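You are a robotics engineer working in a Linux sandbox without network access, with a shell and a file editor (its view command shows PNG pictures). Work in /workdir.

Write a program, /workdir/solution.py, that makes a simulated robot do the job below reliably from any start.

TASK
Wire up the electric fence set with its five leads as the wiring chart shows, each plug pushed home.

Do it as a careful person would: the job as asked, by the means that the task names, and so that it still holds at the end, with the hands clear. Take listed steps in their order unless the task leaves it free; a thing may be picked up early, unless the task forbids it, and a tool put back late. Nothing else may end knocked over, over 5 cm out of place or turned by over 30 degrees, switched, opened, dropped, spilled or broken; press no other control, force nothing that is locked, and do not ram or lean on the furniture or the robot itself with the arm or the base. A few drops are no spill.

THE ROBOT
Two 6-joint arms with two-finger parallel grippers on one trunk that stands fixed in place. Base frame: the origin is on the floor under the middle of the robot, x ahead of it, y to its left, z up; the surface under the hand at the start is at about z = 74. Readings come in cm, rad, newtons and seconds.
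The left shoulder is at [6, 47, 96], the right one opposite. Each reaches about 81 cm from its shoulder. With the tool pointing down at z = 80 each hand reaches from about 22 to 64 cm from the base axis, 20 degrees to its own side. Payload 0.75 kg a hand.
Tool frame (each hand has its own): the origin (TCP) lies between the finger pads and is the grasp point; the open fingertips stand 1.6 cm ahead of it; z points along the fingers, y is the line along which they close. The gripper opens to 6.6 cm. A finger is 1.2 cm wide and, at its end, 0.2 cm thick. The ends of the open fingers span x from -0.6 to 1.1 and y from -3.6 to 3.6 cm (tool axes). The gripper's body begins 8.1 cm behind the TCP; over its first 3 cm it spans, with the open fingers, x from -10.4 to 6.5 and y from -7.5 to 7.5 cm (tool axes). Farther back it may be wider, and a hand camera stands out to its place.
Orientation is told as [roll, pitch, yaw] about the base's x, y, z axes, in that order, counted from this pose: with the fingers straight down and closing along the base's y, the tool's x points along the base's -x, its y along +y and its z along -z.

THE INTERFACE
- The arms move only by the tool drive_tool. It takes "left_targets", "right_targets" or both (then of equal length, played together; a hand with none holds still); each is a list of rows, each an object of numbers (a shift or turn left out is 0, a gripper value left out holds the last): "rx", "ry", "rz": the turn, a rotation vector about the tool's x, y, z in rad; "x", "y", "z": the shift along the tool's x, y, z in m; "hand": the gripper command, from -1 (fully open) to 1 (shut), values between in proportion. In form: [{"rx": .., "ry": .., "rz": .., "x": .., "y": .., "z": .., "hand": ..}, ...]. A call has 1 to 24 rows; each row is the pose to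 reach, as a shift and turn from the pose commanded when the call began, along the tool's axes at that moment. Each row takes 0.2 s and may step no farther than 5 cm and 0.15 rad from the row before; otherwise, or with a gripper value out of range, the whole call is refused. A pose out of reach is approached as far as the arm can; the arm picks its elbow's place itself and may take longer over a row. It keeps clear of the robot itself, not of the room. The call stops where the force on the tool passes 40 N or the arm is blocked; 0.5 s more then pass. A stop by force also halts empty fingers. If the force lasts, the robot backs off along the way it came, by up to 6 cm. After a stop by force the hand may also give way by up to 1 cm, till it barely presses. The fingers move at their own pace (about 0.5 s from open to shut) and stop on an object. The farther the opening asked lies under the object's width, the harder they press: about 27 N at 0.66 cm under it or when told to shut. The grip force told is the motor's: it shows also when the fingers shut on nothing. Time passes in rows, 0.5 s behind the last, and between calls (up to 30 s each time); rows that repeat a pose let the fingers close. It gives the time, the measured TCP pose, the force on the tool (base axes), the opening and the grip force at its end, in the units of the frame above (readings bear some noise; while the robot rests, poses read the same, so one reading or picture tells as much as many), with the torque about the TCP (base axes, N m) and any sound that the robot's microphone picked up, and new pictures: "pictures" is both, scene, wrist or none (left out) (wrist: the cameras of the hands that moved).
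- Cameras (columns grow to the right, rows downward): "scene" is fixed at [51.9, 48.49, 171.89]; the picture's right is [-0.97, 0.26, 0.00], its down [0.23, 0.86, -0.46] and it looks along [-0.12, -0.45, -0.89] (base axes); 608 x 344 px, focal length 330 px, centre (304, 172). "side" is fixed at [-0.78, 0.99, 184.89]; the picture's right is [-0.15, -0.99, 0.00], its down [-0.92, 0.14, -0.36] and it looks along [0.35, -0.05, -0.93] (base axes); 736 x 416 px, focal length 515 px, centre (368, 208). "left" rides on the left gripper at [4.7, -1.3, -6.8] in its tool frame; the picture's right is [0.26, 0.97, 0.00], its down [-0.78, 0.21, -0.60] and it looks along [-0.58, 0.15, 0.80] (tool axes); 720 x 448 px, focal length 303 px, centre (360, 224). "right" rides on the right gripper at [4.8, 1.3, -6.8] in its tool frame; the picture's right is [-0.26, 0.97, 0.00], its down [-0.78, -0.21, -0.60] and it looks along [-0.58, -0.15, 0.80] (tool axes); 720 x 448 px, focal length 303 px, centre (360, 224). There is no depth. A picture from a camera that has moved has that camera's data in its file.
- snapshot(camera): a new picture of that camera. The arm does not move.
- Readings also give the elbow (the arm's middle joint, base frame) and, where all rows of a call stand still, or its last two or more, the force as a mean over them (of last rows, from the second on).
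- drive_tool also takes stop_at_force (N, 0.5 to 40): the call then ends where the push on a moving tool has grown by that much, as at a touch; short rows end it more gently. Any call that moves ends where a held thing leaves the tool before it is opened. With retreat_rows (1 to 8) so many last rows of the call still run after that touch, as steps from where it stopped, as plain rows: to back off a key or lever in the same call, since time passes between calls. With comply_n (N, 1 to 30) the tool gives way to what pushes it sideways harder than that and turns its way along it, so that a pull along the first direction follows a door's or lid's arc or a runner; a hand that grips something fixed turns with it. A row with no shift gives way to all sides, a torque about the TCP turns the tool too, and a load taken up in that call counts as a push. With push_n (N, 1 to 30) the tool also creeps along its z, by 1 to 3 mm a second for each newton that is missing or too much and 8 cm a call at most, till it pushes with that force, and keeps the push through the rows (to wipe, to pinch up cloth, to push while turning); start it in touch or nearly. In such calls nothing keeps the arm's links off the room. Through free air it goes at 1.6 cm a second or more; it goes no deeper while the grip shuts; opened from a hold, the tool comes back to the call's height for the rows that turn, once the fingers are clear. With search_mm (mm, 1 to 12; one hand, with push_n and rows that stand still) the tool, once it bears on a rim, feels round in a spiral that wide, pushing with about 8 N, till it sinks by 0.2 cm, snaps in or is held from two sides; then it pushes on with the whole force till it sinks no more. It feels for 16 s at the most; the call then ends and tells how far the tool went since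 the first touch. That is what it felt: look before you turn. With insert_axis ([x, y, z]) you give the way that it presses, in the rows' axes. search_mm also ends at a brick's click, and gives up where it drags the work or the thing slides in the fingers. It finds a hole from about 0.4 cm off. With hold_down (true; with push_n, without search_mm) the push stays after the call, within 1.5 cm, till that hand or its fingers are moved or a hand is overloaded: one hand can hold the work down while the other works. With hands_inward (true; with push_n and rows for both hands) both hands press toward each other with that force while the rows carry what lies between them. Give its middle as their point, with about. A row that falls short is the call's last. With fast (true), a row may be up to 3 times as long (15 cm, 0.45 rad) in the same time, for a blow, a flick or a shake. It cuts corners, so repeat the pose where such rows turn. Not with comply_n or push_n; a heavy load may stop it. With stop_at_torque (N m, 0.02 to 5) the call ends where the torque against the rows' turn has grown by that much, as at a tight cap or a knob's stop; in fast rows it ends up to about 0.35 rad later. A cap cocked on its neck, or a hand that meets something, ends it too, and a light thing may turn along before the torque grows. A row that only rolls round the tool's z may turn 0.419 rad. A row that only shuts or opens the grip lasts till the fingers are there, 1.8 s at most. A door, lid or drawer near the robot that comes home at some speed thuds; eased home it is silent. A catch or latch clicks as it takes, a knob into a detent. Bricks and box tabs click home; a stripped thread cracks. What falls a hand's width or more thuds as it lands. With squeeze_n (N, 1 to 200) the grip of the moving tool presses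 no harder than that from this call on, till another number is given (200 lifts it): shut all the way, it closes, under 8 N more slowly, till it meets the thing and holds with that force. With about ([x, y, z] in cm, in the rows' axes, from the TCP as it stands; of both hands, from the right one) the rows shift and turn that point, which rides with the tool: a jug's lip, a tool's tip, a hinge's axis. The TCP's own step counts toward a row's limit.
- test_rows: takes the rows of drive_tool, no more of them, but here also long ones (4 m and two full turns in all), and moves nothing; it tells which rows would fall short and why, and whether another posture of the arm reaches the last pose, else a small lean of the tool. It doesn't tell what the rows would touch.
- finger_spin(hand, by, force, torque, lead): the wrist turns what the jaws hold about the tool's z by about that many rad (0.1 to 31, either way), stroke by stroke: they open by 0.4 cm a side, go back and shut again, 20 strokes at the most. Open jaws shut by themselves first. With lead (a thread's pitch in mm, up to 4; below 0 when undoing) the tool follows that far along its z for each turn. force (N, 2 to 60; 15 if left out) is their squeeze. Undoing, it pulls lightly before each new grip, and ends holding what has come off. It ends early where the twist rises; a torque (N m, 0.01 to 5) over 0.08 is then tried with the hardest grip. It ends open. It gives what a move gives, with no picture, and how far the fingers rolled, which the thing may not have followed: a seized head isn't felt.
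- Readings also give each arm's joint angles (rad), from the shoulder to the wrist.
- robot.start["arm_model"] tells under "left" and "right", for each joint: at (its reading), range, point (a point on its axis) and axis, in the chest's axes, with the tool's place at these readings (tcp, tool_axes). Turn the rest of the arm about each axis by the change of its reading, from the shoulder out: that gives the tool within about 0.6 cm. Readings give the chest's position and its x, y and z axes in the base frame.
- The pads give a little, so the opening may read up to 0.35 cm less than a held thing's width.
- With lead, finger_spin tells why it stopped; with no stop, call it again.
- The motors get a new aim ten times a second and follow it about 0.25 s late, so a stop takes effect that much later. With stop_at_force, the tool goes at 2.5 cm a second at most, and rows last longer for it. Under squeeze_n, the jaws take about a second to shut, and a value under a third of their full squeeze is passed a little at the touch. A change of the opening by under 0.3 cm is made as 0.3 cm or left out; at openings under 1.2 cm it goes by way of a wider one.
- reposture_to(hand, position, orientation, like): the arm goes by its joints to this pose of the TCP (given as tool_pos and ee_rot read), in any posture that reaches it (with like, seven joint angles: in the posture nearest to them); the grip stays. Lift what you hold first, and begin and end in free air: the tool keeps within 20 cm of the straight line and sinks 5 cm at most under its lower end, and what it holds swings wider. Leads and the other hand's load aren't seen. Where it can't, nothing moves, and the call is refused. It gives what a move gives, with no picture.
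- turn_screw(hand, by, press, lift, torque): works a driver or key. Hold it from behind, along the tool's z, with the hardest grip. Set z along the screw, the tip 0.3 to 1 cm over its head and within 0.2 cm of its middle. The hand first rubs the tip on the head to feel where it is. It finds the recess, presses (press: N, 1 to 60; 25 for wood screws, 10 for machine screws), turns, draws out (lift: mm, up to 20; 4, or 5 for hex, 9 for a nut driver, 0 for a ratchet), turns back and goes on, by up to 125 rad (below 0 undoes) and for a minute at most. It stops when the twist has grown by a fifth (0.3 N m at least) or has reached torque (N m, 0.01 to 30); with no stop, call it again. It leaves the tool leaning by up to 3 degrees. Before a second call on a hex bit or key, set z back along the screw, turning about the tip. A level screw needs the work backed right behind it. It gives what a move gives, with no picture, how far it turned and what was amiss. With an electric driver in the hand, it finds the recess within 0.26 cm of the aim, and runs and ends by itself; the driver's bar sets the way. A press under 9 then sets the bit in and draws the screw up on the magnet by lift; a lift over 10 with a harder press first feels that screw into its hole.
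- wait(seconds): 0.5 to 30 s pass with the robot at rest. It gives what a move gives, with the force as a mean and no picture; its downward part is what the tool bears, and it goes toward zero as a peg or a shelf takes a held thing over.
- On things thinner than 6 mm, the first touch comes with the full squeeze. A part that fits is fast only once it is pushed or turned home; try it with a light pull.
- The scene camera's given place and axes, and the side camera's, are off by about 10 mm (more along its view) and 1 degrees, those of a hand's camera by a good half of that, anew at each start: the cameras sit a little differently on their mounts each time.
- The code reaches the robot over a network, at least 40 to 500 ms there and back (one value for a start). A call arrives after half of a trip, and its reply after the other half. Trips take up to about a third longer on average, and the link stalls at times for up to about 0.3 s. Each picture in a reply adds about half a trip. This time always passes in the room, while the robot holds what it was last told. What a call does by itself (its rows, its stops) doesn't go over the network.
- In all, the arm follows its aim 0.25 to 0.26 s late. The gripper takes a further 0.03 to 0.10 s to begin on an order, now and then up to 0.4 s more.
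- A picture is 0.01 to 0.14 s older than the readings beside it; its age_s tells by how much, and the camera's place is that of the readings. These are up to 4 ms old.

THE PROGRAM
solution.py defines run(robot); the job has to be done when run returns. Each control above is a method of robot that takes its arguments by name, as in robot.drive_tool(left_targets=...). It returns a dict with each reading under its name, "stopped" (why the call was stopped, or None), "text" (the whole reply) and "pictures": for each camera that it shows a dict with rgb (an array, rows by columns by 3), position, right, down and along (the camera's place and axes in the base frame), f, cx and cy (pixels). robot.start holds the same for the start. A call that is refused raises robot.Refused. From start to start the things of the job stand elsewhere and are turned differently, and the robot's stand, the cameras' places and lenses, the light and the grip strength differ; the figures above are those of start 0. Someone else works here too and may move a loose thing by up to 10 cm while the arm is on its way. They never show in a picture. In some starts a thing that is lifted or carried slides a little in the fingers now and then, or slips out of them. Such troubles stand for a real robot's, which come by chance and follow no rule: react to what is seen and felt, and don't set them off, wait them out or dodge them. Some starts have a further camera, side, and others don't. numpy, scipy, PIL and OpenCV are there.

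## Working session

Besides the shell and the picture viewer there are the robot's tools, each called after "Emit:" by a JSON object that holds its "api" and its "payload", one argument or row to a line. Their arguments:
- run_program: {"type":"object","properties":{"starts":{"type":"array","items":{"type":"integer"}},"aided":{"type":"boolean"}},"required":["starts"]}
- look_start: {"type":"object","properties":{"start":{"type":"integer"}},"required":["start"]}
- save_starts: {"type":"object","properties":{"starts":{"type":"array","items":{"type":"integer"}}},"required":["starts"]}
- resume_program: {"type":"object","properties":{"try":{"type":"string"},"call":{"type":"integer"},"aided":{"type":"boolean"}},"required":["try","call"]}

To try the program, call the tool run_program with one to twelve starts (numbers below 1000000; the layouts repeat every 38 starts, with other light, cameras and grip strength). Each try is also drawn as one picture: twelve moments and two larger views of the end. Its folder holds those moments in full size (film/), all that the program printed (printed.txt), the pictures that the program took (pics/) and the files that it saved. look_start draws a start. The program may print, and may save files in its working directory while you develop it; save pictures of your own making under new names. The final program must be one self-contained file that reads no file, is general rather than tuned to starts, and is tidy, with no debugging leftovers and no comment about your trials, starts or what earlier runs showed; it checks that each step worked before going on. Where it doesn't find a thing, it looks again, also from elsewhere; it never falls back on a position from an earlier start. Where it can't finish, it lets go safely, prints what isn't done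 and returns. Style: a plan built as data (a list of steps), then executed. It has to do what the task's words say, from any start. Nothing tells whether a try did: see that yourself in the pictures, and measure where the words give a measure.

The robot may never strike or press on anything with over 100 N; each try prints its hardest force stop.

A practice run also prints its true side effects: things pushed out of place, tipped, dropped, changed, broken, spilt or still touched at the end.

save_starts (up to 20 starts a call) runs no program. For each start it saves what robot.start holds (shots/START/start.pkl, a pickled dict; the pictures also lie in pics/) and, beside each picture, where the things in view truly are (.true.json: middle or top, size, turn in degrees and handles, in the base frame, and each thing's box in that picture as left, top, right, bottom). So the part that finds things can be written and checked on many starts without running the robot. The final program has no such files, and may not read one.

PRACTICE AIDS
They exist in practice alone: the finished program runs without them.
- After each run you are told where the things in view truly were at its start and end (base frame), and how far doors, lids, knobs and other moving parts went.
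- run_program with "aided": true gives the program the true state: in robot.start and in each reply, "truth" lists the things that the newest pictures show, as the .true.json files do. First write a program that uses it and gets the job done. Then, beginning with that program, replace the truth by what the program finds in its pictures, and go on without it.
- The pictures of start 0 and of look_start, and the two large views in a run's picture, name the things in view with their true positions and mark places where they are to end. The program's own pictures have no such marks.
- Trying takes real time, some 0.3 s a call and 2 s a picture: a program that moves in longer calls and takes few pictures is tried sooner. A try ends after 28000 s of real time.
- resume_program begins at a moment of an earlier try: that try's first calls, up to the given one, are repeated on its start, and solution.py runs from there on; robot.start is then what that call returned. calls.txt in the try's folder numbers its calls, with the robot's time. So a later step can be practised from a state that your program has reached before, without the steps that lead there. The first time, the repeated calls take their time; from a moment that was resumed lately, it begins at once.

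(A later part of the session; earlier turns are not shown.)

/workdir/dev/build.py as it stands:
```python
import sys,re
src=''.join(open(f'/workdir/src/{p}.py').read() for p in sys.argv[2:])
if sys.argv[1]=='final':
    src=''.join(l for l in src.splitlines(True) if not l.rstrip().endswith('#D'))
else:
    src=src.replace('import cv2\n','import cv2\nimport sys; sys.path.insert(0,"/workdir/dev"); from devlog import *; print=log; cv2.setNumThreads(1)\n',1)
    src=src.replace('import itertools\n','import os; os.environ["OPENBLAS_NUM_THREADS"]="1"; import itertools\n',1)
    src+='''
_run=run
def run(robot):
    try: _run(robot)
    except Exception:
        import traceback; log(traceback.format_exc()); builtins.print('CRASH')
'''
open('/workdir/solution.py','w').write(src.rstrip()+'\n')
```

```bash
cd /workdir; cat src/p5.py
```

```text
# -------------------------------------------------------------------------------------- the job


@dataclass(frozen=True)
class Lead:
    colour: str
    sockets: tuple
    cord: float  # how far the cord reaches between the boots without pulling


WIRING_CHART = [
    Lead("yellow", ("PAINEL SOL", "REGULADOR SOL"), 26.0),
    Lead("blue", ("BATERIA 12 V", "REGULADOR BAT"), 26.0),
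    Lead("black", ("REGULADOR CARGA", "ELETRIFICADOR 12 V"), 19.0),
    Lead("red", ("ELETRIFICADOR CERCA", "TESTE CERCA"), 26.0),
    Lead("green", ("ELETRIFICADOR TERRA", "TESTE TERRA"), 26.0),
]
CERTAIN = 0.45  # the merit from which a sighting counts as a plug
DETOUR = 3.0    # the cost of turning a plug in the fingers before it is taken to its socket
ENTERED = 0.9   # how deep a pin slides into its hole at the least before it has to be pushed
# The looks at a socket, the second closer: how far off it may be, and the standpoints of the
# pin's tip to try (before it, beside it, above it).
LOOKS_AT_SOCKET = [((0.7, 0.7, 0.35), ((5, -2.3, 2), (4, 2.8, 2), (3, -2.5, 2.5))),
                   ((0.2, 0.2, 0.2), ((1.6, -1.4, 0.9), (2.0, 1.5, 1.1)))]
TOUCH = 9.5     # the upward force that tells a touch from the joints' friction


class Job:
    def __init__(self, robot):
        self.arms = {side: Arm(robot, side) for side in OUTWARD}
        self.room = Room()
        self.loose = {lead: [] for lead in WIRING_CHART}  # where the loose plugs were last seen
        self.tried = collections.Counter()  # how often an arm has set out for a socket

    def open_sockets(self, lead):
        return [name for name in lead.sockets if name not in self.room.taken]

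    def anchor(self, lead):
        """Where the cord leaves the lead's seated plug, if there is one."""
        return next((Plug(self.room.sockets[name], -Z_AXIS).rear for name in lead.sockets
                     if name in self.room.taken), None)

    # moving

    @staticmethod
    def check(arm, done):
        if not done:
            raise Trouble(f"the {arm.side} arm stopped: {arm.reply['stopped'] or 'out of reach'}")

    def travel(self, arm, goal, **options):
        if joint_room(goal) < 0:
            raise Trouble(f"the {arm.side} arm does not reach there")
        self.check(arm, arm.follow(self.room.way(arm, goal), 3.5, **options))

    def carry(self, arm, lead, held, goal):
        anchor = self.anchor(lead)
        tether = None if anchor is None else (anchor, lead.cord)
        self.check(arm, arm.follow(self.room.way(arm, goal, held, tether), 2.0))

    def park(self, side):
        arm = self.arms[side]
        goal = arm.posture([34, 50 * OUTWARD[side], 104], FINGERS_DOWN)
        if abs(goal - arm.joints).max() > 0.15:
            self.travel(arm, goal)

    def take_arm(self, side):
        """One arm works at a time, the other waits at its own end of the table."""
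        self.park("left" if side == "right" else "right")
        return self.arms[side]

    def look_at(self, arm, target, distance=38, plane=None, opening=LOOK_OPENING):
        goal, cost = self.room.viewpoint(arm, target, distance, plane)
        if cost >= BLOCKED:
            raise Trouble(f"the {arm.side} arm has no place to look from")
        self.travel(arm, goal, opening=opening, settle=1, picture=True)
        return arm.view()

    def sink(self, arm, place, axes, way):
        """Goes the last bit to a pose in small steps along a way, or till the fingers touch."""
        self.check(arm, arm.move(place - 0.6 * way, axes, pace=0.6))
        for _ in range(12):
            miss = place - arm.place
            left = miss @ way
            if left < 0.05 or arm.force[2] > TOUCH:
                break
            step = min(left, 0.2) * way + 0.5 * (miss - left * way)
            self.check(arm, arm.nudge(np.zeros(3), step))
        log("   sunk, miss", (arm.place - place) @ axes, "up %.2f" % ((place - arm.place) @ way), "Fz", arm.force[2])  #D
        arm.relax()

    # finding things

    def calibrate(self, arm, y):
        """Finds where the hand's camera sits on its mount."""
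        for x in (30, 34, 27):
            wide = self.look_at(arm, np.array([x, y, TABLE]), opening=FULL_OPENING)
            arm.grip(LOOK_OPENING, 4, picture=True)
            shift, support = find_camera_mount([wide, arm.view()])
            log("mount", arm.side, shift, "%.2f" % support)  #D
            if support > 0.45:
                arm.mount = arm.mount + shift
                return
        raise Trouble(f"the {arm.side} camera does not show the fingertips")

    def survey(self):
        """Finds the board, how each camera is turned, and the loose plugs."""
        sightings, replies = [], []
        for side, y, nearest in (("right", -30, 6), ("left", 16, 3)):
            arm = self.take_arm(side) if side == "left" else self.arms[side]
            self.calibrate(arm, y)
            replies.append((side, arm.reply))
            own = []
            for x, aside in ((40, 0), (49, 0), (58, 0), (53, 10), (45, -10), (56, -8)):
                view = self.look_at(arm, np.array([x, y + aside, TABLE]))
                replies.append((side, arm.reply))
                if len(seen := identify_sockets(view)) >= 4:
                    own.append((side, view, seen))
                if len(own) >= 2:
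                    break
            if not own:
                raise Trouble(f"the {side} camera finds no sockets")
            self.room = Room(fit_board(sightings + own)[0])
            view = self.look_at(arm, self.room.sockets[SOCKET_NAMES[nearest]], 17)
            if len(seen := identify_sockets(view)) >= 4:
                own.append((side, view, seen))
            sightings += own
        board, twists = fit_board(sightings)
        log("board", board, {h: np.degrees(rotation_vector(t)) for h, t in twists.items()}, [(h[0], list(s)) for h, _, s in sightings])  #D
        self.room = Room(board)
        for side, twist in twists.items():
            self.arms[side].twist = twist
        views = [self.arms[side].view_in(reply) for side, reply in replies]
        for lead in WIRING_CHART:
            self.loose[lead] = distinct(
                [plug for view in views for plug in self.plugs_in(view, lead, (0,))])[:2]
            log("loose", lead.colour, [(p.middle, round(p.merit, 2)) for p in self.loose[lead]])  #D

    def plugs_in(self, view, lead, dips):
        """The lead's loose plugs on the table before the board."""
        low, high = self.room.low[:2] - [33, 30], self.room.high[:2] + [-2.5, 30]
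        anchor = self.anchor(lead)
        return [plug for plug in find_plugs(view, lead.colour, low, high, TABLE, dips)
                if plug.merit > CERTAIN
                and (anchor is None or 5 < norm(plug.middle - anchor) < lead.cord + 7)]

    def find_loose(self, lead):
        """Looks for the lead's loose plugs: where they should be first, then all around."""
        wanted = len(self.open_sockets(lead))
        x, y, _ = np.mean([self.room.sockets[name] for name in lead.sockets], 0)
        known = [plug.middle for plug in self.loose[lead]]
        spots = [np.mean(known, 0)] + known if wanted == len(known) == 2 else []
        spots += [np.array([x - back, y + aside, TABLE])
                  for aside in (0, 14, -14) for back in (13, 24, 6)]
        arm, found = self.take_arm("left" if y > 0 else "right"), []
        for spot in spots:
            if self.room.viewpoint(arm, spot, 38)[1] < BLOCKED:
                view = self.look_at(arm, spot)
                found = distinct(found + self.plugs_in(view, lead, DIPS if wanted == 1 else (0,)))
            if len(found) >= wanted:
                break
        log("found", lead.colour, [(p.middle, p.axis, round(p.merit, 2)) for p in found], "expected", known); log_truth(arm, lead.colour)  #D
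        if not found:
            raise Trouble(f"no loose {lead.colour} plug is in sight")
        self.loose[lead] = found[:wanted]
        return found[:wanted]

    def size_up(self, arm, lead, plug):
        """The plug's slant. It takes a second view, from the side."""
        for _ in range(3):
            view = self.look_at(arm, plug.middle, 22, plug.plane)
            near = [seen for seen in self.plugs_in(view, lead, DIPS)
                    if norm(seen.middle - plug.middle) < 12]
            if not near:
                raise Trouble(f"the {lead.colour} plug does not show from close by")
            seen, before = near[0], plug
            planes = np.array([before.plane, seen.plane])
            axis = unit(np.linalg.solve(planes.T @ planes + 0.01 * np.eye(3), seen.axis))
            log("   size up", seen.middle, seen.axis, "->", axis, "planes %.2f" % abs(planes[0] @ planes[1]))  #D
            plug = seen
            if abs((seen.middle - before.middle) @ before.plane) < 2 and axis[2] < 0.25:
                rise = max(0, -4 * axis[2] - 0.4) - max(0, -4 * seen.axis[2] - 0.4)
                sight = seen.middle - view.place
                start = Plug(seen.middle + sight * rise / sight[2] + axis * BODY_LENGTH / 2, axis)
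                seen = fit_plug(view, start, seen.plane, (0.4, 0.3, 0.6, 0.01, 0.005), 1)
                log("   sized", seen.middle, seen.axis, "%.2f" % seen.merit); log_truth(arm, lead.colour)  #D
                return seen
        raise Trouble(f"two views of the {lead.colour} plug disagree")

    @staticmethod
    def refind(arm, lead, plug, within):
        """The plug as the camera shows it from just above."""
        view, middle = arm.view(), plug.middle[:2]
        plugs = find_plugs(view, lead.colour, middle - within, middle + within, plug.floor,
                           (max(plug.dip, 0),))
        starts = [seen for seen in plugs if seen.merit > 0.3][:1] + [plug]
        seen = by_merit(fit_plug(view, start, arm.axes[:, 1], (0.4, 0.3, 0.5, 0.1, 0.02), 1)
                        for start in starts)[0]
        log("   refind", seen.middle, seen.axis, "moved", seen.middle - plug.middle, "%.2f" % seen.merit, len(starts))  #D
        if seen.merit < (0.3 if len(starts) > 1 else 0.42):
            raise Trouble(f"the {lead.colour} plug is no longer where it lay")
        return seen

    @staticmethod
    def see_held(arm, held):
        """The held plug in the tool's frame, as the camera shows it."""
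        view, place, axes = arm.view(), arm.place, arm.axes
        guess = Plug(place + axes @ held.front, axes @ held.axis)
        across = np.cross(axes[:, 1], guess.axis)
        seen = fit_plug(view, guess, across, (0.3, 0.3, 0.05, 0.15, 0.02), 2)
        if held.merit:
            unmoved = fit_plug(view, guess, across, (0.05, 0.05, 0.03, 0.02, 0.02))
            log("     wide %.2f unmoved %.2f" % (seen.merit, unmoved.merit), (seen.tip - unmoved.tip) @ axes)  #D
            seen = unmoved if unmoved.merit > 0.9 * seen.merit else seen
        held = Plug((seen.front - place) @ axes, seen.axis @ axes, seen.merit)
        log("   held", held.front, "back %.2f depth %.2f angle %.1f skew %.1f" % (b := grip_back(held), held.at(-b)[2], np.degrees(np.arctan2(held.axis[0], held.axis[2])), np.degrees(held.axis[1])), "tip", held.tip, "%.2f" % held.merit)  #D
        return held

    # choosing

    def choose_grasp(self, arm, plug, socket):
        """The best grasp, be it one for plugging in or one after which the plug is levelled."""
        direct, detour = self.room.grasp(arm, plug, socket), self.room.grasp(arm, plug)
        detour.cost += DETOUR + self.room.insertions(arm, USUAL_HOLD, socket)[1].min()
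        return min(direct, detour, key=lambda grasp: grasp.cost)

    def choose_plug(self, lead, plugs):
        """Which arm takes which of the loose plugs to which socket."""
        options = []
        for side, plug, name in itertools.product(self.arms, plugs, self.open_sockets(lead)):
            socket = self.room.sockets[name]
            cost = self.choose_grasp(self.arms[side], plug, socket).cost + 2 * self.tried[side, name]
            on_the_left = plug.middle[1] >= max(other.middle[1] for other in plugs)
            if len(plugs) == 2 and on_the_left != (name == lead.sockets[0]):
                cost += 5  # the cord would cross itself
            options.append((cost + 0.05 * norm(plug.middle - socket), side, plug, name))
        cost, side, plug, name = min(options, key=lambda option: option[0])
        if cost >= BLOCKED:
            raise Trouble(f"no arm gets at a {lead.colour} plug")
        self.tried[side, name] += 1
        return side, plug, name

    def choose_spot(self, arm, lead, socket, avoid=()):
        """A free place on the table for levelling the held plug on its way to the socket."""
        anchor = self.anchor(lead)
        cords = [np.linspace(plugs[0].tip, plugs[-1].tip, 20) for other, plugs in self.loose.items()
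                 if plugs and other != lead]
        others = np.vstack([np.zeros(3), *cords, *avoid])
        shifts = grid(np.arange(socket[0] - 25, socket[0] - 7.5, 1.5),
                      arm.place[1] + np.arange(-15, 16, 3), (0,))
        options = []
        for turn in np.radians(range(0, 360, 20)):
            plug = Plug((TABLE + BODY_RADIUS) * Z_AXIS, heading(turn))
            postures = np.array([arm.posture(place + shifts, axes)
                                 for place, axes in (LEVELLING.pose(plug), LEVELLING.hover(plug))])
            costs = self.room.posture_cost(arm, postures).max(0) + BLOCKED * (wrist_turn(*postures) > 1.5)
            costs += 0.3 * wrist_turn(postures[1], arm.joints) + self.room.onward_cost(arm, postures[0], socket)
            costs += 0.08 * norm((shifts - arm.place)[:, :2])
            points = shifts[:, None] + np.linspace(plug.at(-6), plug.tip, 5)
            costs += 1.5 * np.maximum(0, 2.5 - norm(points[:, :, None] - others).min((1, 2)))
            costs += 5 * np.maximum(0, 1.5 - self.room.distance(points + 0.1 * Z_AXIS, skip_table=True))
            if anchor is not None:
                reach = shifts + plug.rear - anchor
                costs += 1 - unit(reach) @ plug.axis + 3 * np.maximum(0, norm(reach) - lead.cord + 3)
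            options.append((costs.min(), Plug(plug.front + shifts[costs.argmin()], plug.axis)))
        cost, spot = min(options, key=lambda option: option[0])
        if cost >= BLOCKED:
            raise Trouble(f"no room to set the {lead.colour} plug down")
        log("spot", spot.front, spot.axis, "cost %.1f" % cost)  #D
        return spot

    # handling a plug

    def approach(self, arm, lead, plug, socket):
        """Hovers over a plug till it has been seen from where its best grasp begins."""
        for _ in range(4):
            grasp = self.choose_grasp(arm, plug, socket)
            log("grasp", np.degrees([grasp.angle, grasp.roll]), "cost %.1f" % grasp.cost)  #D
            if grasp.cost >= BLOCKED:
                raise Trouble(f"the {lead.colour} plug lies out of the gripper's way")
            goal = arm.posture(*grasp.hover(plug))
            self.travel(arm, goal, opening=PICK_OPENING, settle=1, picture=True)
            before, plug = plug, self.refind(arm, lead, plug, 6)
            if norm(plug.middle - before.middle) < 2 and plug.axis @ before.axis > 0.98:
                break
        return plug, grasp

    def take(self, arm, lead, plug, grasp):
        """Lowers the open fingers round a plug and lifts it. Gives it in the tool's frame."""
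        self.sink(arm, *grasp.pose(plug), grasp.down(plug))
        arm.grip(0, 4)
        if not arm.holds_plug:
            arm.grip(PICK_OPENING)
            raise Trouble(f"the fingers did not close on the {lead.colour} plug alone")
        self.check(arm, arm.move(arm.place + 3.5 * Z_AXIS, within=1.0, pace=1.0))
        return self.see_held(arm, grasp.held(plug))

    def pick(self, arm, lead, plug, grasp):
        """Lines the fingers up with a plug from just above it, and takes it."""
        for _ in range(3):
            place, axes = grasp.pose(plug)
            self.check(arm, arm.move(place - 1.8 * grasp.down(plug), axes, pace=1.5, settle=1,
                                     picture=True))
            plug = self.refind(arm, lead, plug, 2)
            place, axes = grasp.pose(plug)
            off = norm(np.cross(place - arm.place, grasp.down(plug)))
            if off < 0.6 and axes[:, 1] @ arm.axes[:, 1] > 0.99:
                break
        return self.take(arm, lead, plug, grasp)

    def set_down(self, arm, lead, held, spot):
        """Draws the held plug onto the table, where it turns in the eased fingers, and lets go."""
        place, axes = LEVELLING.pose(spot)
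        self.carry(arm, lead, held, arm.posture(place + 3 * Z_AXIS - 2.5 * spot.axis, axes))
        arm.grip(0, 2, squeeze_n=7)
        self.check(arm, arm.move(place + 1.0 * Z_AXIS, axes, pace=0.7))
        self.sink(arm, place - 0.6 * Z_AXIS, axes, -Z_AXIS)
        arm.grip(CAGE_OPENING, squeeze_n=200, picture=True)

    def level(self, arm, lead, held, socket):
        """Lays the held plug flat and takes it anew, till it sits well for plugging in."""
        used = []
        while not good_hold(held):
            if len(used) == 3:
                raise Trouble(f"the {lead.colour} plug does not sit well in the fingers")
            spot = self.choose_spot(arm, lead, socket, used)
            used.append(spot.front)
            self.set_down(arm, lead, held, spot)
            flat, back = LEVELLING.held(spot), np.clip(grip_back(held), 0.5, 2.2)
            guess = Plug(arm.place + arm.axes @ flat.at(back - GRIP_BACK), arm.axes @ flat.axis)
            plug = fit_plug(arm.view(), guess, arm.axes[:, 1], (0.5, 0.2, 0.15, 0.12, 0.08), 2)
            log("   caged", plug.middle, plug.axis, "off", (plug.front - guess.front) @ arm.axes, "%.2f" % plug.merit)  #D
            if plug.merit < 0.3:
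                raise Trouble(f"the {lead.colour} plug has left the fingers")
            held = self.take(arm, lead, plug, LEVELLING)
        return held

    def stand_upright(self, arm, lead, held, socket):
        """Stands the held plug upright and brings it in front of the socket."""
        goals, costs = self.room.insertions(arm, held, socket)
        costs = costs + 0.25 * wrist_turn(goals, arm.joints)
        if costs.min() >= BLOCKED:
            raise Trouble("the plug cannot be held upright over its socket")
        self.carry(arm, lead, held, goals[costs.argmin()])

    def bring_tip(self, arm, held, place, **options):
        axes = turn_onto(arm.axes @ held.axis, -Z_AXIS) @ arm.axes
        self.check(arm, arm.move(place - axes @ held.tip, axes, pace=1.0, **options))

    def see_both(self, arm, held, hole, spread):
        """The held plug and the socket's hole in one picture; None for a hole that is unclear.

        The arm's twist is set so that the socket's top is level.
        """
        held = self.see_held(arm, held)
        if not good_hold(held, slack=1):
            raise Trouble("the plug has shifted in the fingers")
        found, normal, merit = find_ring(arm.view(faint=3.0), hole, spread)
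        log("   ring", found, "moved", found - hole, "tilt", np.degrees(normal[:2]), "%.2f" % merit)  #D
        if merit < 0.42 or norm((found - hole) / spread) > 4.5:
            return held, None
        level = turn_onto(normal, Z_AXIS)
        arm.twist = level @ arm.twist
        return held, arm.place + level @ (found - arm.place)

    def find_hole(self, arm, held, socket):
        """Comes up to the socket in two looks. Gives the held plug and the hole."""
        ahead = unit(arm.axes[:, 2] * [1, 1, 0])
        aside = np.cross(ahead, Z_AXIS) * OUTWARD[arm.side]
        hole = socket
        for spread, standpoints in LOOKS_AT_SOCKET:
            for back, beside, up in standpoints:
                self.bring_tip(arm, held, hole - back * ahead + beside * aside + up * Z_AXIS,
                               settle=1, picture=True)
                held, seen = self.see_both(arm, held, hole, spread)
                if seen is not None:
                    hole = seen
                    break
            else:
                raise Trouble("the socket does not show")
        return held, hole

    def lower(self, arm, held, hole):
        """Lowers the pin's tip on the hole, keeping it lined up, till it is in or held back."""
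        held_back = 0.0
        for _ in range(20):
            miss = hole - arm.locate(held.tip)
            depth, off = miss[2], norm(miss[:2])
            log("   miss", miss * 10, "held back %.2f" % held_back)  #D
            if depth > 0.25 or held_back > 0.4:
                break
            drop = 0.15 if off < 0.12 or not -0.35 < depth < 0.05 else 0.0
            height = arm.place[2]
            self.check(arm, arm.nudge(held.tip, 0.7 * miss * [1, 1, 0] - drop * Z_AXIS))
            if depth > -0.1:
                held_back = max(0, held_back + 0.8 * drop - (height - arm.place[2]))

    def enter(self, arm, held, hole):
        """Lines the pin up with the hole and slides it in. Gives the held plug and the hole."""
        def depth():
            return (hole - arm.locate(held.tip))[2]

        for _ in range(7):
            self.bring_tip(arm, held, hole + 0.6 * Z_AXIS, settle=1, picture=True)
            held, seen = self.see_both(arm, held, hole, (0.1, 0.1, 0.1))
            hole = hole if seen is None else seen
            off = norm((hole - arm.locate(held.tip))[:2])
            if off > 0.5 or arm.axes[2] @ held.axis > -np.cos(0.08):
                continue
            self.lower(arm, held, hole - 0.05 * unit(arm.axes[:, 2] * [1, 1, 0]))
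            log("   entry depth %.2f" % depth())  #D
            if depth() > 0.2:
                arm.push_down(7, 8)
                log("   light push depth %.2f" % depth())  #D
            if depth() < ENTERED:
                arm.feel_down()
                log("   felt depth %.2f" % depth())  #D
            if depth() > ENTERED:
                held = self.see_held(arm, held)
                if depth() > ENTERED - 0.2 and good_hold(held, slack=1):
                    return held, hole
            arm.view()  #D
            self.check(arm, arm.move(arm.place + (depth() + 1) * Z_AXIS, within=0.6, pace=0.6))
            held = replace(held, merit=0)
        raise Trouble("the pin does not find the hole")

    def regrip(self, arm, held, hole):
        """Takes hold of a plug that stands in its socket anew, higher up and in line with it."""
        height = max(0, (arm.locate(self.see_held(arm, held).front) - hole)[2])
        if height > PIN_LENGTH - ENTERED + 0.3:
            raise Trouble("the pin has left the hole")
        arm.grip(CAGE_OPENING + 0.3)
        axes = turn_onto(arm.axes @ USUAL_HOLD.axis, -Z_AXIS) @ arm.axes
        place = hole + (height + 0.3) * Z_AXIS - axes @ USUAL_HOLD.front
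        self.check(arm, arm.move(place, axes, within=0.2, pace=0.5))
        arm.grip(0, 4, picture=True)
        log("   regrip at height %.2f" % height)  #D
        if not arm.holds_plug:
            raise Trouble("the plug has fallen out of its socket")
        return Plug(USUAL_HOLD.at(0.3), USUAL_HOLD.axis)

    def press(self, arm, held, hole, snaps):
        """Pushes the entered plug down till the count of snaps grows. Tells whether it did."""
        for attempt, force in enumerate((26, 30, 28, 30, 28, 30, 30, 30)):
            if arm.snaps > snaps:
                break
            if attempt in (2, 4, 6):
                held = self.regrip(arm, held, hole)
            arm.push_down(force, 15)
            log("   push", force, "front over hole", (arm.locate(held.front) - hole) * 10, arm.snaps > snaps)  #D
            arm.push_down(1, 8)
        return arm.snaps > snaps

    def let_go(self, arm):
        self.check(arm, arm.grip(2.6))
        self.check(arm, arm.move(arm.place - 1.5 * arm.axes[:, 2] + 0.6 * Z_AXIS, within=0.7,
                                 pace=0.7))
        self.check(arm, arm.move(arm.place - 5 * arm.axes[:, 2], pace=1.5))

    def recover(self, arm, lead, socket):
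        """Puts down what the hand holds, and draws back."""
        arm.relax()
        if arm.holds_plug:
            with contextlib.suppress(Trouble):
                self.check(arm, arm.move(arm.place + 3.5 * Z_AXIS, within=1.0, pace=1.0))
                self.set_down(arm, lead, USUAL_HOLD, self.choose_spot(arm, lead, socket))
        arm.grip(PICK_OPENING, squeeze_n=200)
        if arm.place[2] < 90:
            arm.move(arm.place + 2 * Z_AXIS - 3 * arm.axes[:, 2], within=1.5, pace=1.5)

    # the steps

    def plug_in(self, lead):
        """One try at getting one more plug of the lead home."""
        side, plug, name = self.choose_plug(lead, self.find_loose(lead))
        arm, socket = self.take_arm(side), self.room.sockets[name]
        log("plug in", lead.colour, name, side, plug.middle)  #D
        twist = arm.twist
        try:
            plug, grasp = self.approach(arm, lead, self.size_up(arm, lead, plug), socket)
            held = self.level(arm, lead, self.pick(arm, lead, plug, grasp), socket)
            self.stand_upright(arm, lead, held, socket)
            held, hole = self.find_hole(arm, held, socket)
            snaps = arm.snaps
            home = self.press(arm, *self.enter(arm, held, hole), snaps)
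            self.room.taken.add(name)
            self.loose[lead] = []
            print(f"The {lead.colour} plug in {name}", "is home." if home else "is NOT home.")
            self.let_go(arm)
        except Trouble:
            self.recover(arm, lead, socket)
            if name not in self.room.taken:
                raise
        finally:
            arm.twist = twist

    def plan(self):
        """The steps that are left after the survey: the leads nearest to the board come first."""
        def nearness(lead):
            return np.mean([plug.front[0] for plug in self.loose[lead]] or [0])

        return [Step(f"plug in one end of the {lead.colour} lead", self.plug_in, (lead,))
                for lead in sorted(WIRING_CHART, key=nearness, reverse=True)
                for _ in lead.sockets]


@dataclass
class Step:
    title: str
    action: callable
    arguments: tuple = ()

    def attempt(self, tries=3):
        for _ in range(tries):
            try:
                self.action(*self.arguments)
                return True
            except Trouble as trouble:
                print(f"TROUBLE in the step '{self.title}': {trouble}.")
        return False


def execute(plan, rounds=2):
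    """Carries out the steps; one that keeps failing waits till the others are done."""
    for _ in range(rounds):
        plan = [step for step in plan if not step.attempt()]
    for step in plan:
        print("NOT DONE:", step.title)
    return not plan


def run(robot):
    job = Job(robot)
    if execute([Step("find the board and the leads", job.survey)]):
        execute(job.plan())
    execute([Step(f"draw the {side} hand clear", job.park, (side,)) for side in OUTWARD])
```

```bash
cd /workdir; ls runs | tail -20; cat dev/sum.sh; cat dev/lg.sh; cat dev/devlog.py 2>/dev/null || ls dev; cat dev/exp.py
```

```text
022_start2
023_start0
024_start0
024_start2
024_start35
024_start7
025_start0
026_start7
027_start7
028_start0
028_start26
028_start7
029_start12
029_start2
029_start20
029_start27
029_start4
029_start5
029_start7
029_start9
#!/bin/bash
# short summary of a run's log
for d in "$@"; do echo "== $d"; awk '/^  \[[0-9]+\]/{n=$1; if ($0 ~ /stopped|left the tool|thud/) print n, substr($0, index($0,"stopped"),110)} /^TROUBLE|^plug in|^The |^NOT|regrip|felt depth|CRASH|Error/{print n, $0}' $d/log.txt | sed "s/TROUBLE in the step '[^']*'/TROUBLE/" | grep -v "is home\." | cut -c1-140; done
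#!/bin/bash
# lg.sh RUN from to
awk -v a=$2 -v b=$3 '/^  \[[0-9]+\]/{n=substr($1,2,length($1)-2)+0} n>=a && n<=b' /workdir/runs/$1/log.txt | grep -v "candidate\|^     wide" | sed 's/ q=\[[^]]*\]//; s/stops so far.*//; s/np.float64//g; s/array//g' | cut -c1-${4:-200}
import pickle, time, os, builtins, numpy as np, cv2
np.set_printoptions(precision=2,suppress=True,linewidth=200)
_F=[]; N=[0]; T0=time.time()
def log(*a):
    if not _F: _F.append(open('log.txt','w'))
    builtins.print(*a,file=_F[0],flush=True)
def log_call(arm,n,options):
    import sys
    r=arm.reply; h=arm.side; N[0]+=1
    fw=sys._getframe(1).f_globals['forward']; p=fw(h,arm.aim)[0]
    extra=[l for l in r['text'].split('\n') if l and not l.startswith(('t:','left_','right_','chest','left joints','right joints','pictures'))]
    log(f"  [{N[0]}] t={r['t']:.0f} {h[0]} n={n} p={arm.place} e={arm.place-p} F={np.round(r[h+'_wrist_force']).astype(int)} w={arm.opening} q={arm.joints}",'PIC' if r.get('pictures') else '',r['stopped'] or '',' | '.join(extra)[:300] if (r['stopped'] or options or 'reach' in r['text'] or 'heard' in r['text']) else '')
    if r.get('pictures'):
        d={k:v for k,v in r.items() if k!='pictures'}; d['pictures']={c:dict(p,rgb=cv2.imencode('.png',p['rgb'])[1]) for c,p in r['pictures'].items()}
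        d.update(side=h,twist=arm.twist,mount=arm.mount,n=N[0]); os.makedirs('d',exist_ok=True); pickle.dump(d,open(f'd/{N[0]:04d}.pkl','wb'))
def load(f):
    d=pickle.load(open(f,'rb'))
    for p in d['pictures'].values():
        if p['rgb'].ndim<3: p['rgb']=cv2.imdecode(p['rgb'],1)
    return d

def log_truth(arm,colour):
    T=[(t['name'][:3],t['centre'],t.get('yaw'),t.get('tilt')) for t in arm.reply.get('truth',[]) if 'plug' in t['name'] and colour in t['name']]
    if T and colour: log('   truth',T)
# exp.py RUN N side < body : builds solution.py for a resume at call N
import sys,glob,subprocess
run,n,side=sys.argv[1],int(sys.argv[2]),sys.argv[3]
f=[f for f in sorted(glob.glob(f'/workdir/runs/{run}/d/*.pkl')) if int(f[-8:-4])<=n][-1]
body=''.join('    '+l for l in sys.stdin)
open('/workdir/src/x_exp.py','w').write(f'''

def run(robot):
    job=Job(robot); arm=job.arms["{side}"]; d=load("{f}"); arm.twist=d["twist"]; arm.mount=d["mount"]
    arm.aim=arm.joints+JOINT_PLAY*np.clip(arm.joint_step(arm.joints,-Z_AXIS,np.zeros(3))/0.01,-1,1)
    def say(*a): log(*a); builtins.print(*a)
    def state(*a): say(*a,"t %.1f"%arm.reply["t"],arm.place,arm.force,arm.opening,[l for l in arm.reply["text"].split(chr(10)) if l and not l.startswith(("t:","left_","right_","chest","left joints","right joints","pictures","stops"))])
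    state("begin")
{body}''')
subprocess.run('python /workdir/dev/build.py dev p1 p2 p3 p4 p5 x_exp',shell=True)
```

```bash
cd /workdir; dev/sum.sh runs/029_start4 runs/029_start9 2>&1 | cut -c1-200
```

```text
== runs/029_start4
[15] plug in green ELETRIFICADOR TERRA right [ 39.82 -17.19  74.59]
[62] stopped in row 12 (right hand): the force on the tool passed its limit at 41 N (the readings are from after th
[67] plug in green TESTE TERRA right [ 43.33 -48.36  74.55]
[72] TROUBLE: the green plug is no longer where it lay.
[73] plug in green TESTE TERRA right [ 43.29 -48.3   74.65]
[153] plug in yellow REGULADOR SOL left [39.87  1.02 74.62]
[189] plug in yellow PAINEL SOL left [42.33 29.48 74.59]
[240] plug in blue REGULADOR BAT left [35.65 -3.75 74.36]
[275] plug in blue BATERIA 12 V left [39.32 23.6  74.43]
[320] TROUBLE: the plug has shifted in the fingers.
[321] plug in blue BATERIA 12 V left [41.41 25.13 74.63]
[348] TROUBLE: the fingers did not close on the blue plug alone.
[349] plug in blue BATERIA 12 V left [40.52 24.6  74.57]
[396] TROUBLE: the fingers did not close on the blue plug alone.
[398] plug in red ELETRIFICADOR CERCA right [ 33.61 -21.39  74.79]
[428] plug in red TESTE CERCA right [ 38.21 -38.9   74.54]
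[487] plug in black REGULADOR CARGA right [ 37.42 -17.16  74.57]
[491] TROUBLE: the black plug does not show from close by.
[492] plug in black REGULADOR CARGA right [ 36.86 -18.07  74.47]
[548] TROUBLE: no loose black plug is in sight.
[557] TROUBLE: no loose black plug is in sight.
[566] TROUBLE: no loose black plug is in sight.
[568] plug in blue BATERIA 12 V left [37.32 22.51 74.2 ]
[648] TROUBLE: the blue plug does not sit well in the fingers.
[649] plug in blue BATERIA 12 V left [33.54 19.14 74.31]
[731] TROUBLE: the blue plug does not sit well in the fingers.
[732] plug in blue BATERIA 12 V left [38.35 23.44 74.53]
[800] TROUBLE: the fingers did not close on the blue plug alone.
[810] TROUBLE: no loose black plug is in sight.
[819] TROUBLE: no loose black plug is in sight.
[828] TROUBLE: no loose black plug is in sight.
[828] NOT DONE: plug in one end of the blue lead
[828] NOT DONE: plug in one end of the black lead
== runs/029_start9
[12] TROUBLE: the left arm refused a move: row 1 steps farther than a row can; nothing moved.
[24] TROUBLE: the left arm refused a move: row 1 steps farther than a row can; nothing moved.
[36] TROUBLE: the left arm refused a move: row 1 steps farther than a row can; nothing moved.
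[50] plug in yellow PAINEL SOL left [39.61 31.96 74.62]
[87] plug in yellow REGULADOR SOL left [39.59  4.65 74.62]
[138] TROUBLE: the fingers did not close on the yellow plug alone.
[139] plug in yellow REGULADOR SOL left [34.8   9.84 74.45]
[161] TROUBLE: the yellow plug has left the fingers.
[163] plug in yellow REGULADOR SOL right [34.29 10.81 74.29]
[233] plug in green TESTE TERRA right [ 38.07 -46.8   74.71]
[238] TROUBLE: the green plug is no longer where it lay.
[239] plug in green ELETRIFICADOR TERRA right [ 38.36 -13.29  74.76]
[276] plug in green TESTE TERRA right [ 41.21 -43.24  74.51]
[281] TROUBLE: the green plug is no longer where it lay.
[282] plug in green TESTE TERRA right [ 41.22 -43.22  74.57]
[287] TROUBLE: the green plug is no longer where it lay.
[288] plug in green TESTE TERRA right [ 41.18 -43.22  74.55]
[293] TROUBLE: the green plug lies out of the gripper's way.
[294] plug in red ELETRIFICADOR CERCA right [ 33.05 -22.68  74.55]
[329] plug in red TESTE CERCA right [ 39.29 -39.05  74.57]
[377] TROUBLE: the socket does not show.
[378] plug in red TESTE CERCA right [ 41.05 -38.24  74.63]
[386] TROUBLE: the red plug is no longer where it lay.
[389] plug in red TESTE CERCA right [ 41.24 -38.28  74.87]
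[469] stopped in row 7 (right hand): the force on the tool passed its limit at 42 N (the readings are from after the
[475]    regrip at height 0.16
[483] plug in blue BATERIA 12 V left [32.79 24.34 74.51]
[520] plug in blue REGULADOR BAT left [30.35  0.58 74.63]
[553] TROUBLE: the fingers did not close on the blue plug alone.
[555] plug in blue REGULADOR BAT right [29.71  1.05 74.54]
[560] TROUBLE: the blue plug is no longer where it lay.
[562] plug in blue REGULADOR BAT left [29.7   1.02 74.49]
[592] plug in black REGULADOR CARGA right [25.07  7.69 74.75]
[613] TROUBLE: the socket does not show.
[625] plug in black ELETRIFICADOR 12 V right [ 40.14 -16.38  74.9 ]
[666] TROUBLE: no loose black plug is in sight.
[675] TROUBLE: no loose black plug is in sight.
[684] TROUBLE: no loose black plug is in sight.
[685] plug in green TESTE TERRA right [ 37.63 -45.09  74.43]
[711] TROUBLE: the green plug has left the fingers.
[712] plug in green TESTE TERRA right [ 38.23 -43.93  74.42]
[738] TROUBLE: the green plug has left the fingers.
[739] plug in green TESTE TERRA right [ 37.65 -42.69  74.59]
[763] TROUBLE: the green plug has left the fingers.
[772] TROUBLE: no loose black plug is in sight.
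[781] TROUBLE: no loose black plug is in sight.
[790] TROUBLE: no loose black plug is in sight.
[790] NOT DONE: plug in one end of the green lead
[790] NOT DONE: plug in one end of the black lead
```

```bash
cd /workdir; dev/lg.sh 029_start4 66 73 220; echo; dev/lg.sh 029_start9 232 239 220; echo; dev/lg.sh 029_start9 275 293 220
```

```text
  [66] t=117 r n=4 p=[ 42.9  -23.82  86.22] e=[ 0.06  0.19 -0.55] F=[ 3  3 -3] w=2.58   
  [67] t=122 r n=18 p=[ 34.01 -35.02 104.19] e=[-0.01  0.16 -0.63] F=[ 0  1 -4] w=1.28 PIC  
found green [(([ 43.33, -48.36,  74.55]), ([-0.37, -0.93, -0.1 ]), (0.92))] expected []
   truth [('gre', [50.0, -25.7, 80.6], -97.0, 1), ('gre', [41.6, -49.2, 74.7], 151.0, 82)]
plug in green TESTE TERRA right [ 43.33 -48.36  74.55]
  [68] t=125 r n=11 p=[ 36.35 -39.86  83.5 ] e=[0.4  0.06 0.46] F=[2 1 2] w=1.28 PIC  
   size up [ 42.8  -46.24  74.61] [-0.46 -0.89 -0.04] -> [-0.36 -0.93 -0.1 ] planes 0.86
   sized [ 42.91 -46.33  74.52] [-0.36 -0.92 -0.11] 0.52
   truth [('gre', [50.0, -25.7, 80.6], -97.0, 1), ('gre', [41.6, -49.2, 74.7], 151.0, 82)]
grasp [110.   0.] cost 8.9
  [69] t=131 r n=22 p=[ 42.16 -47.48  80.15] e=[0.4  0.37 0.72] F=[2 0 2] w=2.78 PIC  
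   refind [ 42.64 -45.89  74.1 ] [-0.3  -0.95 -0.11] moved [-0.27  0.43 -0.41] 0.33 1
  [70] t=132 r n=1 p=[ 42.2  -47.5   80.13] e=[ 0.04 -0.02 -0.02] F=[ 2 -1  0] w=2.78   
  [71] t=133 r n=3 p=[ 42.2  -47.5   80.13] e=[ 0.04 -0.02 -0.02] F=[ 1  0 -1] w=2.78   
  [72] t=135 r n=4 p=[ 41.75 -48.83  84.86] e=[-0.35  0.19 -0.76] F=[-1  2 -5] w=2.78   
TROUBLE in the step 'plug in one end of the green lead': the green plug is no longer where it lay.
  [73] t=138 r n=15 p=[ 34.02 -35.11 104.15] e=[ 0.03  0.01 -0.67] F=[ 1 -1 -5] w=1.28 PIC  
found green [(([ 43.29, -48.3 ,  74.65]), ([-0.36, -0.93, -0.11]), (0.9))] expected [([ 43.33, -48.36,  74.55])]
   truth [('gre', [50.0, -25.7, 80.6], -97.0, 1), ('gre', [41.6, -49.2, 74.7], 151.0, 82)]
plug in green TESTE TERRA right [ 43.29 -48.3   74.65]

  [232] t=399 r n=4 p=[44.42  2.84 86.21] e=[ 0.2  -0.06 -0.82] F=[ 5  6 -4] w=2.56   
  [233] t=402 r n=13 p=[ 34.27 -31.1  104.74] e=[ 0.15  0.21 -0.24] F=[4 2 1] w=1.26 PIC  
found green [(([ 38.07, -46.8 ,  74.71]), ([ 0.01, -1.  , -0.01]), (0.95)), (([ 38.44, -13.22,  74.67]), ([0.05, 1.  , 0.01]), (0.9))] expected [([ 38.34, -13.34,  74.65]), ([ 38.05, -46.85,  74.52])]
   truth [('gre', [39.0, -12.8, 74.7], 180.0, 90), ('gre', [39.0, -48.2, 74.7], -180.0, 90)]
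plug in green TESTE TERRA right [ 38.07 -46.8   74.71]
  [234] t=406 r n=11 p=[ 30.63 -49.14  86.5 ] e=[0.5  0.09 0.41] F=[ 0 -1  3] w=1.26 PIC  
   size up [ 39.98 -49.26  75.02] [-0.06 -1.    0.04] -> [ 0.01 -1.   -0.03] planes 0.82
   sized [ 39.45 -49.27  75.5 ] [ 0.02 -1.   -0.03] 0.69
   truth [('gre', [39.0, -12.8, 74.7], 180.0, 90), ('gre', [39.0, -48.2, 74.7], -180.0, 90)]
grasp [60.  0.] cost 2.4
  [235] t=411 r n=16 p=[ 39.42 -47.13  80.92] e=[ 0.   -0.36  0.48] F=[-5 -1  2] w=2.75 PIC  
   refind [ 38.34 -49.76  75.46] [ 0.04 -1.   -0.03] moved [-1.11 -0.49 -0.04] 0.30 1
  [236] t=412 r n=1 p=[ 39.44 -47.13  80.94] e=[0.02 0.   0.02] F=[ 0 -1 -2] w=2.75   
  [237] t=413 r n=3 p=[ 39.45 -47.13  80.94] e=[0.03 0.   0.02] F=[ 1 -1 -2] w=2.75   
  [238] t=415 r n=4 p=[ 39.47 -45.57  85.71] e=[-0.32 -0.14 -0.62] F=[ 0 -1 -3] w=2.75   
TROUBLE in the step 'plug in one end of the green lead': the green plug is no longer where it lay.
  [239] t=418 r n=14 p=[ 34.66 -31.06 104.82] e=[ 0.27 -0.16 -0.74] F=[ 1  0 -3] w=1.26 PIC  
found green [(([ 38.36, -13.29,  74.76]), ([ 0.03,  1.  , -0.02]), (0.97)), (([ 38.05, -46.78,  74.71]), ([ 0., -1.,  0.]), (0.96))] expected [([ 38.07, -46.8 ,  74.71]), ([ 38.44, -13.22,  74.67])]
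   truth [('gre', [39.0, -12.8, 74.7], 180.0, 90), ('gre', [39.0, -48.2, 74.7], -180.0, 90)]
plug in green ELETRIFICADOR TERRA right [ 38.36 -13.29  74.76]

  [275] t=479 r n=4 p=[ 42.85 -27.84  85.02] e=[ 0.09 -0.05 -0.7 ] F=[ 4  2 -4] w=2.56   
  [276] t=484 r n=19 p=[ 32.47 -35.25 104.29] e=[-0.23  0.08 -0.51] F=[ 1  1 -4] w=1.26 PIC  
found green [(([ 41.21, -43.24,  74.51]), ([-0.32, -0.95,  0.  ]), (0.88))] expected []
   truth [('gre', [50.0, -25.7, 80.5], -94.0, 1), ('gre', [41.5, -44.6, 74.7], 163.0, 90)]
plug in green TESTE TERRA right [ 41.21 -43.24  74.51]
  [277] t=487 r n=10 p=[ 34.28 -34.76  83.26] e=[0.41 0.1  0.26] F=[1 1 2] w=1.26 PIC  
   size up [ 39.58 -44.45  74.2 ] [-0.32 -0.95  0.02] -> [-0.33 -0.94  0.03] planes 0.86
   sized [ 39.73 -44.64  74.05] [-0.33 -0.94  0.02] 0.56
   truth [('gre', [50.0, -25.7, 80.5], -94.0, 1), ('gre', [41.5, -44.6, 74.7], 163.0, 90)]
grasp [90.  5.] cost 4.4
  [278] t=492 r n=17 p=[ 39.4  -43.82  80.01] e=[0.46 0.36 0.66] F=[0 1 2] w=2.75 PIC  
   refind [ 40.4  -44.12  74.56] [-0.34 -0.94  0.02] moved [0.67 0.52 0.52] 0.18 1
  [279] t=493 r n=1 p=[ 39.37 -43.85  79.99] e=[-0.03 -0.03 -0.02] F=[ 1  0 -2] w=2.75   
  [280] t=494 r n=3 p=[ 39.38 -43.82  80.  ] e=[-0.02  0.   -0.01] F=[ 3  0 -2] w=2.75   
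  [281] t=496 r n=4 p=[ 39.15 -43.58  85.3 ] e=[-0.46  0.03 -0.5 ] F=[ 0  0 -4] w=2.75   
TROUBLE in the step 'plug in one end of the green lead': the green plug is no longer where it lay.
  [282] t=499 r n=11 p=[ 32.85 -35.51 104.07] e=[ 0.22 -0.34 -0.73] F=[ 1  0 -3] w=1.26 PIC  
found green [(([ 41.22, -43.22,  74.57]), ([-0.32, -0.95,  0.01]), (1.0))] expected [([ 41.21, -43.24,  74.51])]
   truth [('gre', [50.0, -25.7, 80.5], -94.0, 1), ('gre', [41.5, -44.6, 74.7], 163.0, 90)]
plug in green TESTE TERRA right [ 41.22 -43.22  74.57]
  [283] t=502 r n=10 p=[ 34.2  -34.71  83.69] e=[0.32 0.13 0.63] F=[1 0 3] w=1.26 PIC  
   size up [ 39.62 -44.42  74.16] [-0.32 -0.95  0.02] -> [-0.32 -0.95  0.01] planes 0.87
   sized [ 39.77 -44.66  73.99] [-0.32 -0.95  0.01] 0.54
   truth [('gre', [50.0, -25.7, 80.5], -94.0, 1), ('gre', [41.5, -44.6, 74.7], 163.0, 90)]
grasp [90.  5.] cost 4.5
  [284] t=507 r n=17 p=[ 39.12 -44.    79.59] e=[0.17 0.25 0.3 ] F=[2 0 2] w=2.75 PIC  
   refind [ 40.28 -44.58  74.64] [-0.3  -0.95  0.01] moved [0.51 0.08 0.66] 0.18 1
  [285] t=509 r n=1 p=[ 39.1  -44.05  79.58] e=[-0.02 -0.05 -0.01] F=[-1 -1 -1] w=2.75   
  [286] t=510 r n=3 p=[ 39.13 -44.04  79.6 ] e=[ 0.01 -0.04  0.01] F=[ 0  0 -2] w=2.75   
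  [287] t=511 r n=4 p=[ 39.27 -43.95  84.88] e=[-0.06 -0.08 -0.51] F=[-1 -1 -4] w=2.75   
TROUBLE in the step 'plug in one end of the green lead': the green plug is no longer where it lay.
  [288] t=514 r n=11 p=[ 32.39 -35.3  103.7 ] e=[-0.24 -0.13 -1.1 ] F=[ 1  0 -3] w=1.26 PIC  
found green [(([ 41.18, -43.22,  74.55]), ([-0.32, -0.95,  0.  ]), (0.95))] expected [([ 41.22, -43.22,  74.57])]
   truth [('gre', [50.0, -25.7, 80.5], -94.0, 1), ('gre', [41.5, -44.6, 74.7], 163.0, 90)]
plug in green TESTE TERRA right [ 41.18 -43.22  74.55]
  [289] t=518 r n=10 p=[ 34.16 -34.59  83.55] e=[0.33 0.25 0.51] F=[1 1 2] w=1.26 PIC  
   size up [ 39.56 -44.37  74.22] [-0.32 -0.95  0.02] -> [-0.32 -0.95  0.02] planes 0.87
   sized [ 39.73 -44.6   74.03] [-0.32 -0.95  0.02] 0.56
   truth [('gre', [50.0, -25.7, 80.5], -94.0, 1), ('gre', [41.5, -44.6, 74.7], 163.0, 90)]
grasp [90.  5.] cost 4.4
  [290] t=522 r n=17 p=[ 39.37 -43.76  80.14] e=[0.44 0.4  0.8 ] F=[0 1 3] w=2.75 PIC  
   refind [ 42.58 -43.32  73.12] [-0.29 -0.96  0.02] moved [ 2.84  1.28 -0.91] 0.51 2
grasp [55.  0.] cost 1005.0
  [291] t=524 r n=1 p=[ 39.26 -43.79  80.15] e=[-0.11 -0.03  0.01] F=[-2  0  0] w=2.75   
  [292] t=525 r n=3 p=[ 39.3  -43.83  80.17] e=[-0.07 -0.07  0.03] F=[-1  0 -1] w=2.75   
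  [293] t=527 r n=4 p=[ 39.33 -43.79  85.51] e=[-0.17 -0.17 -0.46] F=[-1  0 -4] w=2.75   
TROUBLE in the step 'plug in one end of the green lead': the green plug lies out of the gripper's way.
```

```bash
cd /workdir; cat dev/show.py; cat dev/r3.py; cat dev/dv.py
```

```text
from dv import *
# show.py RUN N...  (whole pictures)
run=sys.argv[1]; ims=[]
for n in sys.argv[2:]:
    d=load(f'../runs/{run}/d/{int(n):04d}.pkl'); ims.append(d['pictures'][d['side']]['rgb'])
tile(ims,2,labels=sys.argv[2:],scale=1 if len(ims)<=4 else 0.85)
# r3.py RUN:N:colour ... draws what find_plugs finds
from dv import *
np.set_printoptions(precision=2,suppress=True,linewidth=200)
S=module('p1','p2','p3')
ims=[];labs=[]
for a in sys.argv[1:]:
    run,n,c=a.split(':'); d=load(f'/workdir/runs/{run}/d/{int(n):04d}.pkl'); v=getarm(S,d).view(faint=5)
    bx=[float(l[7:].split()[0]) for l in open(f'/workdir/runs/{run}/log.txt') if l.startswith('board')][0]
    P=S.find_plugs(v,c,np.array([bx-33,-70]),np.array([bx-2.5,70]),dips=(0,0.45))
    im=np.ascontiguousarray(d['pictures'][d['side']]['rgb'])
    print(a,[t['centre'] for t in d.get('truth',[]) if t['name']==c+' jack plug'])
    for p in P:
        print('   ',p.middle,p.axis,'%.2f'%p.merit)
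        U=v.project(S.plug_outline(p.front,p.axis,v.place)[0])
        for u in U: cv2.circle(im,tuple(np.round(u).astype(int).tolist()),0,(255,0,255),-1)
        cv2.putText(im,'%.2f'%p.merit,tuple((U.max(0)+3).astype(int).tolist()),0,0.45,(255,255,255),1)
    ims.append(im); labs.append(a)
tile(ims,2,labels=labs,scale=1)
import sys; sys.path.insert(0,'/workdir/dev'); sys.path.insert(0,'/workdir')
import numpy as np, cv2, glob, pickle, types, time
from devlog import load; from tile import tile
def module(*parts):
    m=types.ModuleType('S'); sys.modules['S']=m; src=''.join(open(f'/workdir/src/{p}.py').read() for p in parts)
    m.log_call=lambda *a:None; m.log=lambda *a:None; exec(compile(src,'S','exec'),m.__dict__); return m
def getarm(S,d,h=None,twist=None,mount=None):
    if isinstance(d,str): d=load(d)
    h=h or d['side']; a=S.Arm(types.SimpleNamespace(start=d),h)
    a.twist=d.get('twist',np.eye(3)) if twist is None else twist; a.mount=d.get('mount',np.zeros(3)) if mount is None else mount; return a
def getview(S,d,**k): return getarm(S,d,**k).view()
def draw(v,pts,box=None,k=3,pad=20):
    U=np.vstack([v.project(np.reshape(p,(-1,3))) for p in pts])
    if box is None: box=[max(0,int(U[:,0].min())-pad),max(0,int(U[:,1].min())-pad),max(30,int(U[:,0].max())+pad),max(30,int(U[:,1].max())+pad)]
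    im=cv2.resize(v.image.astype(np.uint8)[box[1]:box[3],box[0]:box[2]],None,fx=k,fy=k,interpolation=cv2.INTER_CUBIC)
    for u in U: cv2.circle(im,tuple(np.round(((u-box[:2]+0.5)*k-0.5)*4).astype(int).tolist()),5,(255,0,255),-1,cv2.LINE_AA,2)
    return im
```

```bash
cd /workdir/dev; python show.py 029_start9 276 277 278 235; grep -n "mount\|board" ../runs/029_start9/log.txt ../runs/029_start4/log.txt | cut -c1-250
```

```text
../runs/029_start9/log.txt:3:mount right [-0.75 -0.35  1.3 ] 0.78
../runs/029_start9/log.txt:11:mount left [ 0.46 -0.48 -0.91] 0.83
../runs/029_start9/log.txt:15:TROUBLE in the step 'find the board and the leads': the left arm refused a move: row 1 steps farther than a row can; nothing moved.
../runs/029_start9/log.txt:18:mount right [ 0.01 -0.02  0.03] 0.77
../runs/029_start9/log.txt:26:mount left [-0.04  0.    0.09] 0.77
../runs/029_start9/log.txt:30:TROUBLE in the step 'find the board and the leads': the left arm refused a move: row 1 steps farther than a row can; nothing moved.
../runs/029_start9/log.txt:33:mount right [ 0.03  0.06 -0.17] 0.66
../runs/029_start9/log.txt:41:mount left [ 0.05 -0.02 -0.09] 0.82
../runs/029_start9/log.txt:45:TROUBLE in the step 'find the board and the leads': the left arm refused a move: row 1 steps farther than a row can; nothing moved.
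../runs/029_start9/log.txt:48:mount right [-0.06 -0.05  0.17] 0.77
../runs/029_start9/log.txt:56:mount left [ 0.01  0.02 -0.02] 0.87
../runs/029_start9/log.txt:61:board [50.18 27.31 -0.01] {'left': array([-0.92,  1.32,  0.2 ]), 'right': array([-4.48,  0.29,  2.58])} [('r', [4, 5, 6, 7, 8, 9]), ('r', [5, 6, 7, 8, 9]), ('r', [5, 6, 7, 8]), ('l', [0, 1, 2, 3, 4, 5, 6]), ('l', [0, 1, 
../runs/029_start4/log.txt:3:mount right [ 0.07 -0.03 -0.22] 0.69
../runs/029_start4/log.txt:11:mount left [-0.15 -0.17  0.11] 0.87
../runs/029_start4/log.txt:16:board [49.7  27.47  0.02] {'left': array([2.27, 0.58, 1.12]), 'right': array([ 2.31,  1.41, -2.39])} [('r', [2, 3, 4, 5, 6, 7, 8, 9]), ('r', [3, 4, 5, 6, 7, 8, 9]), ('r', [4, 5, 6, 7, 8]), ('l', [0, 1, 2, 3, 4, 5]), ('l'
```

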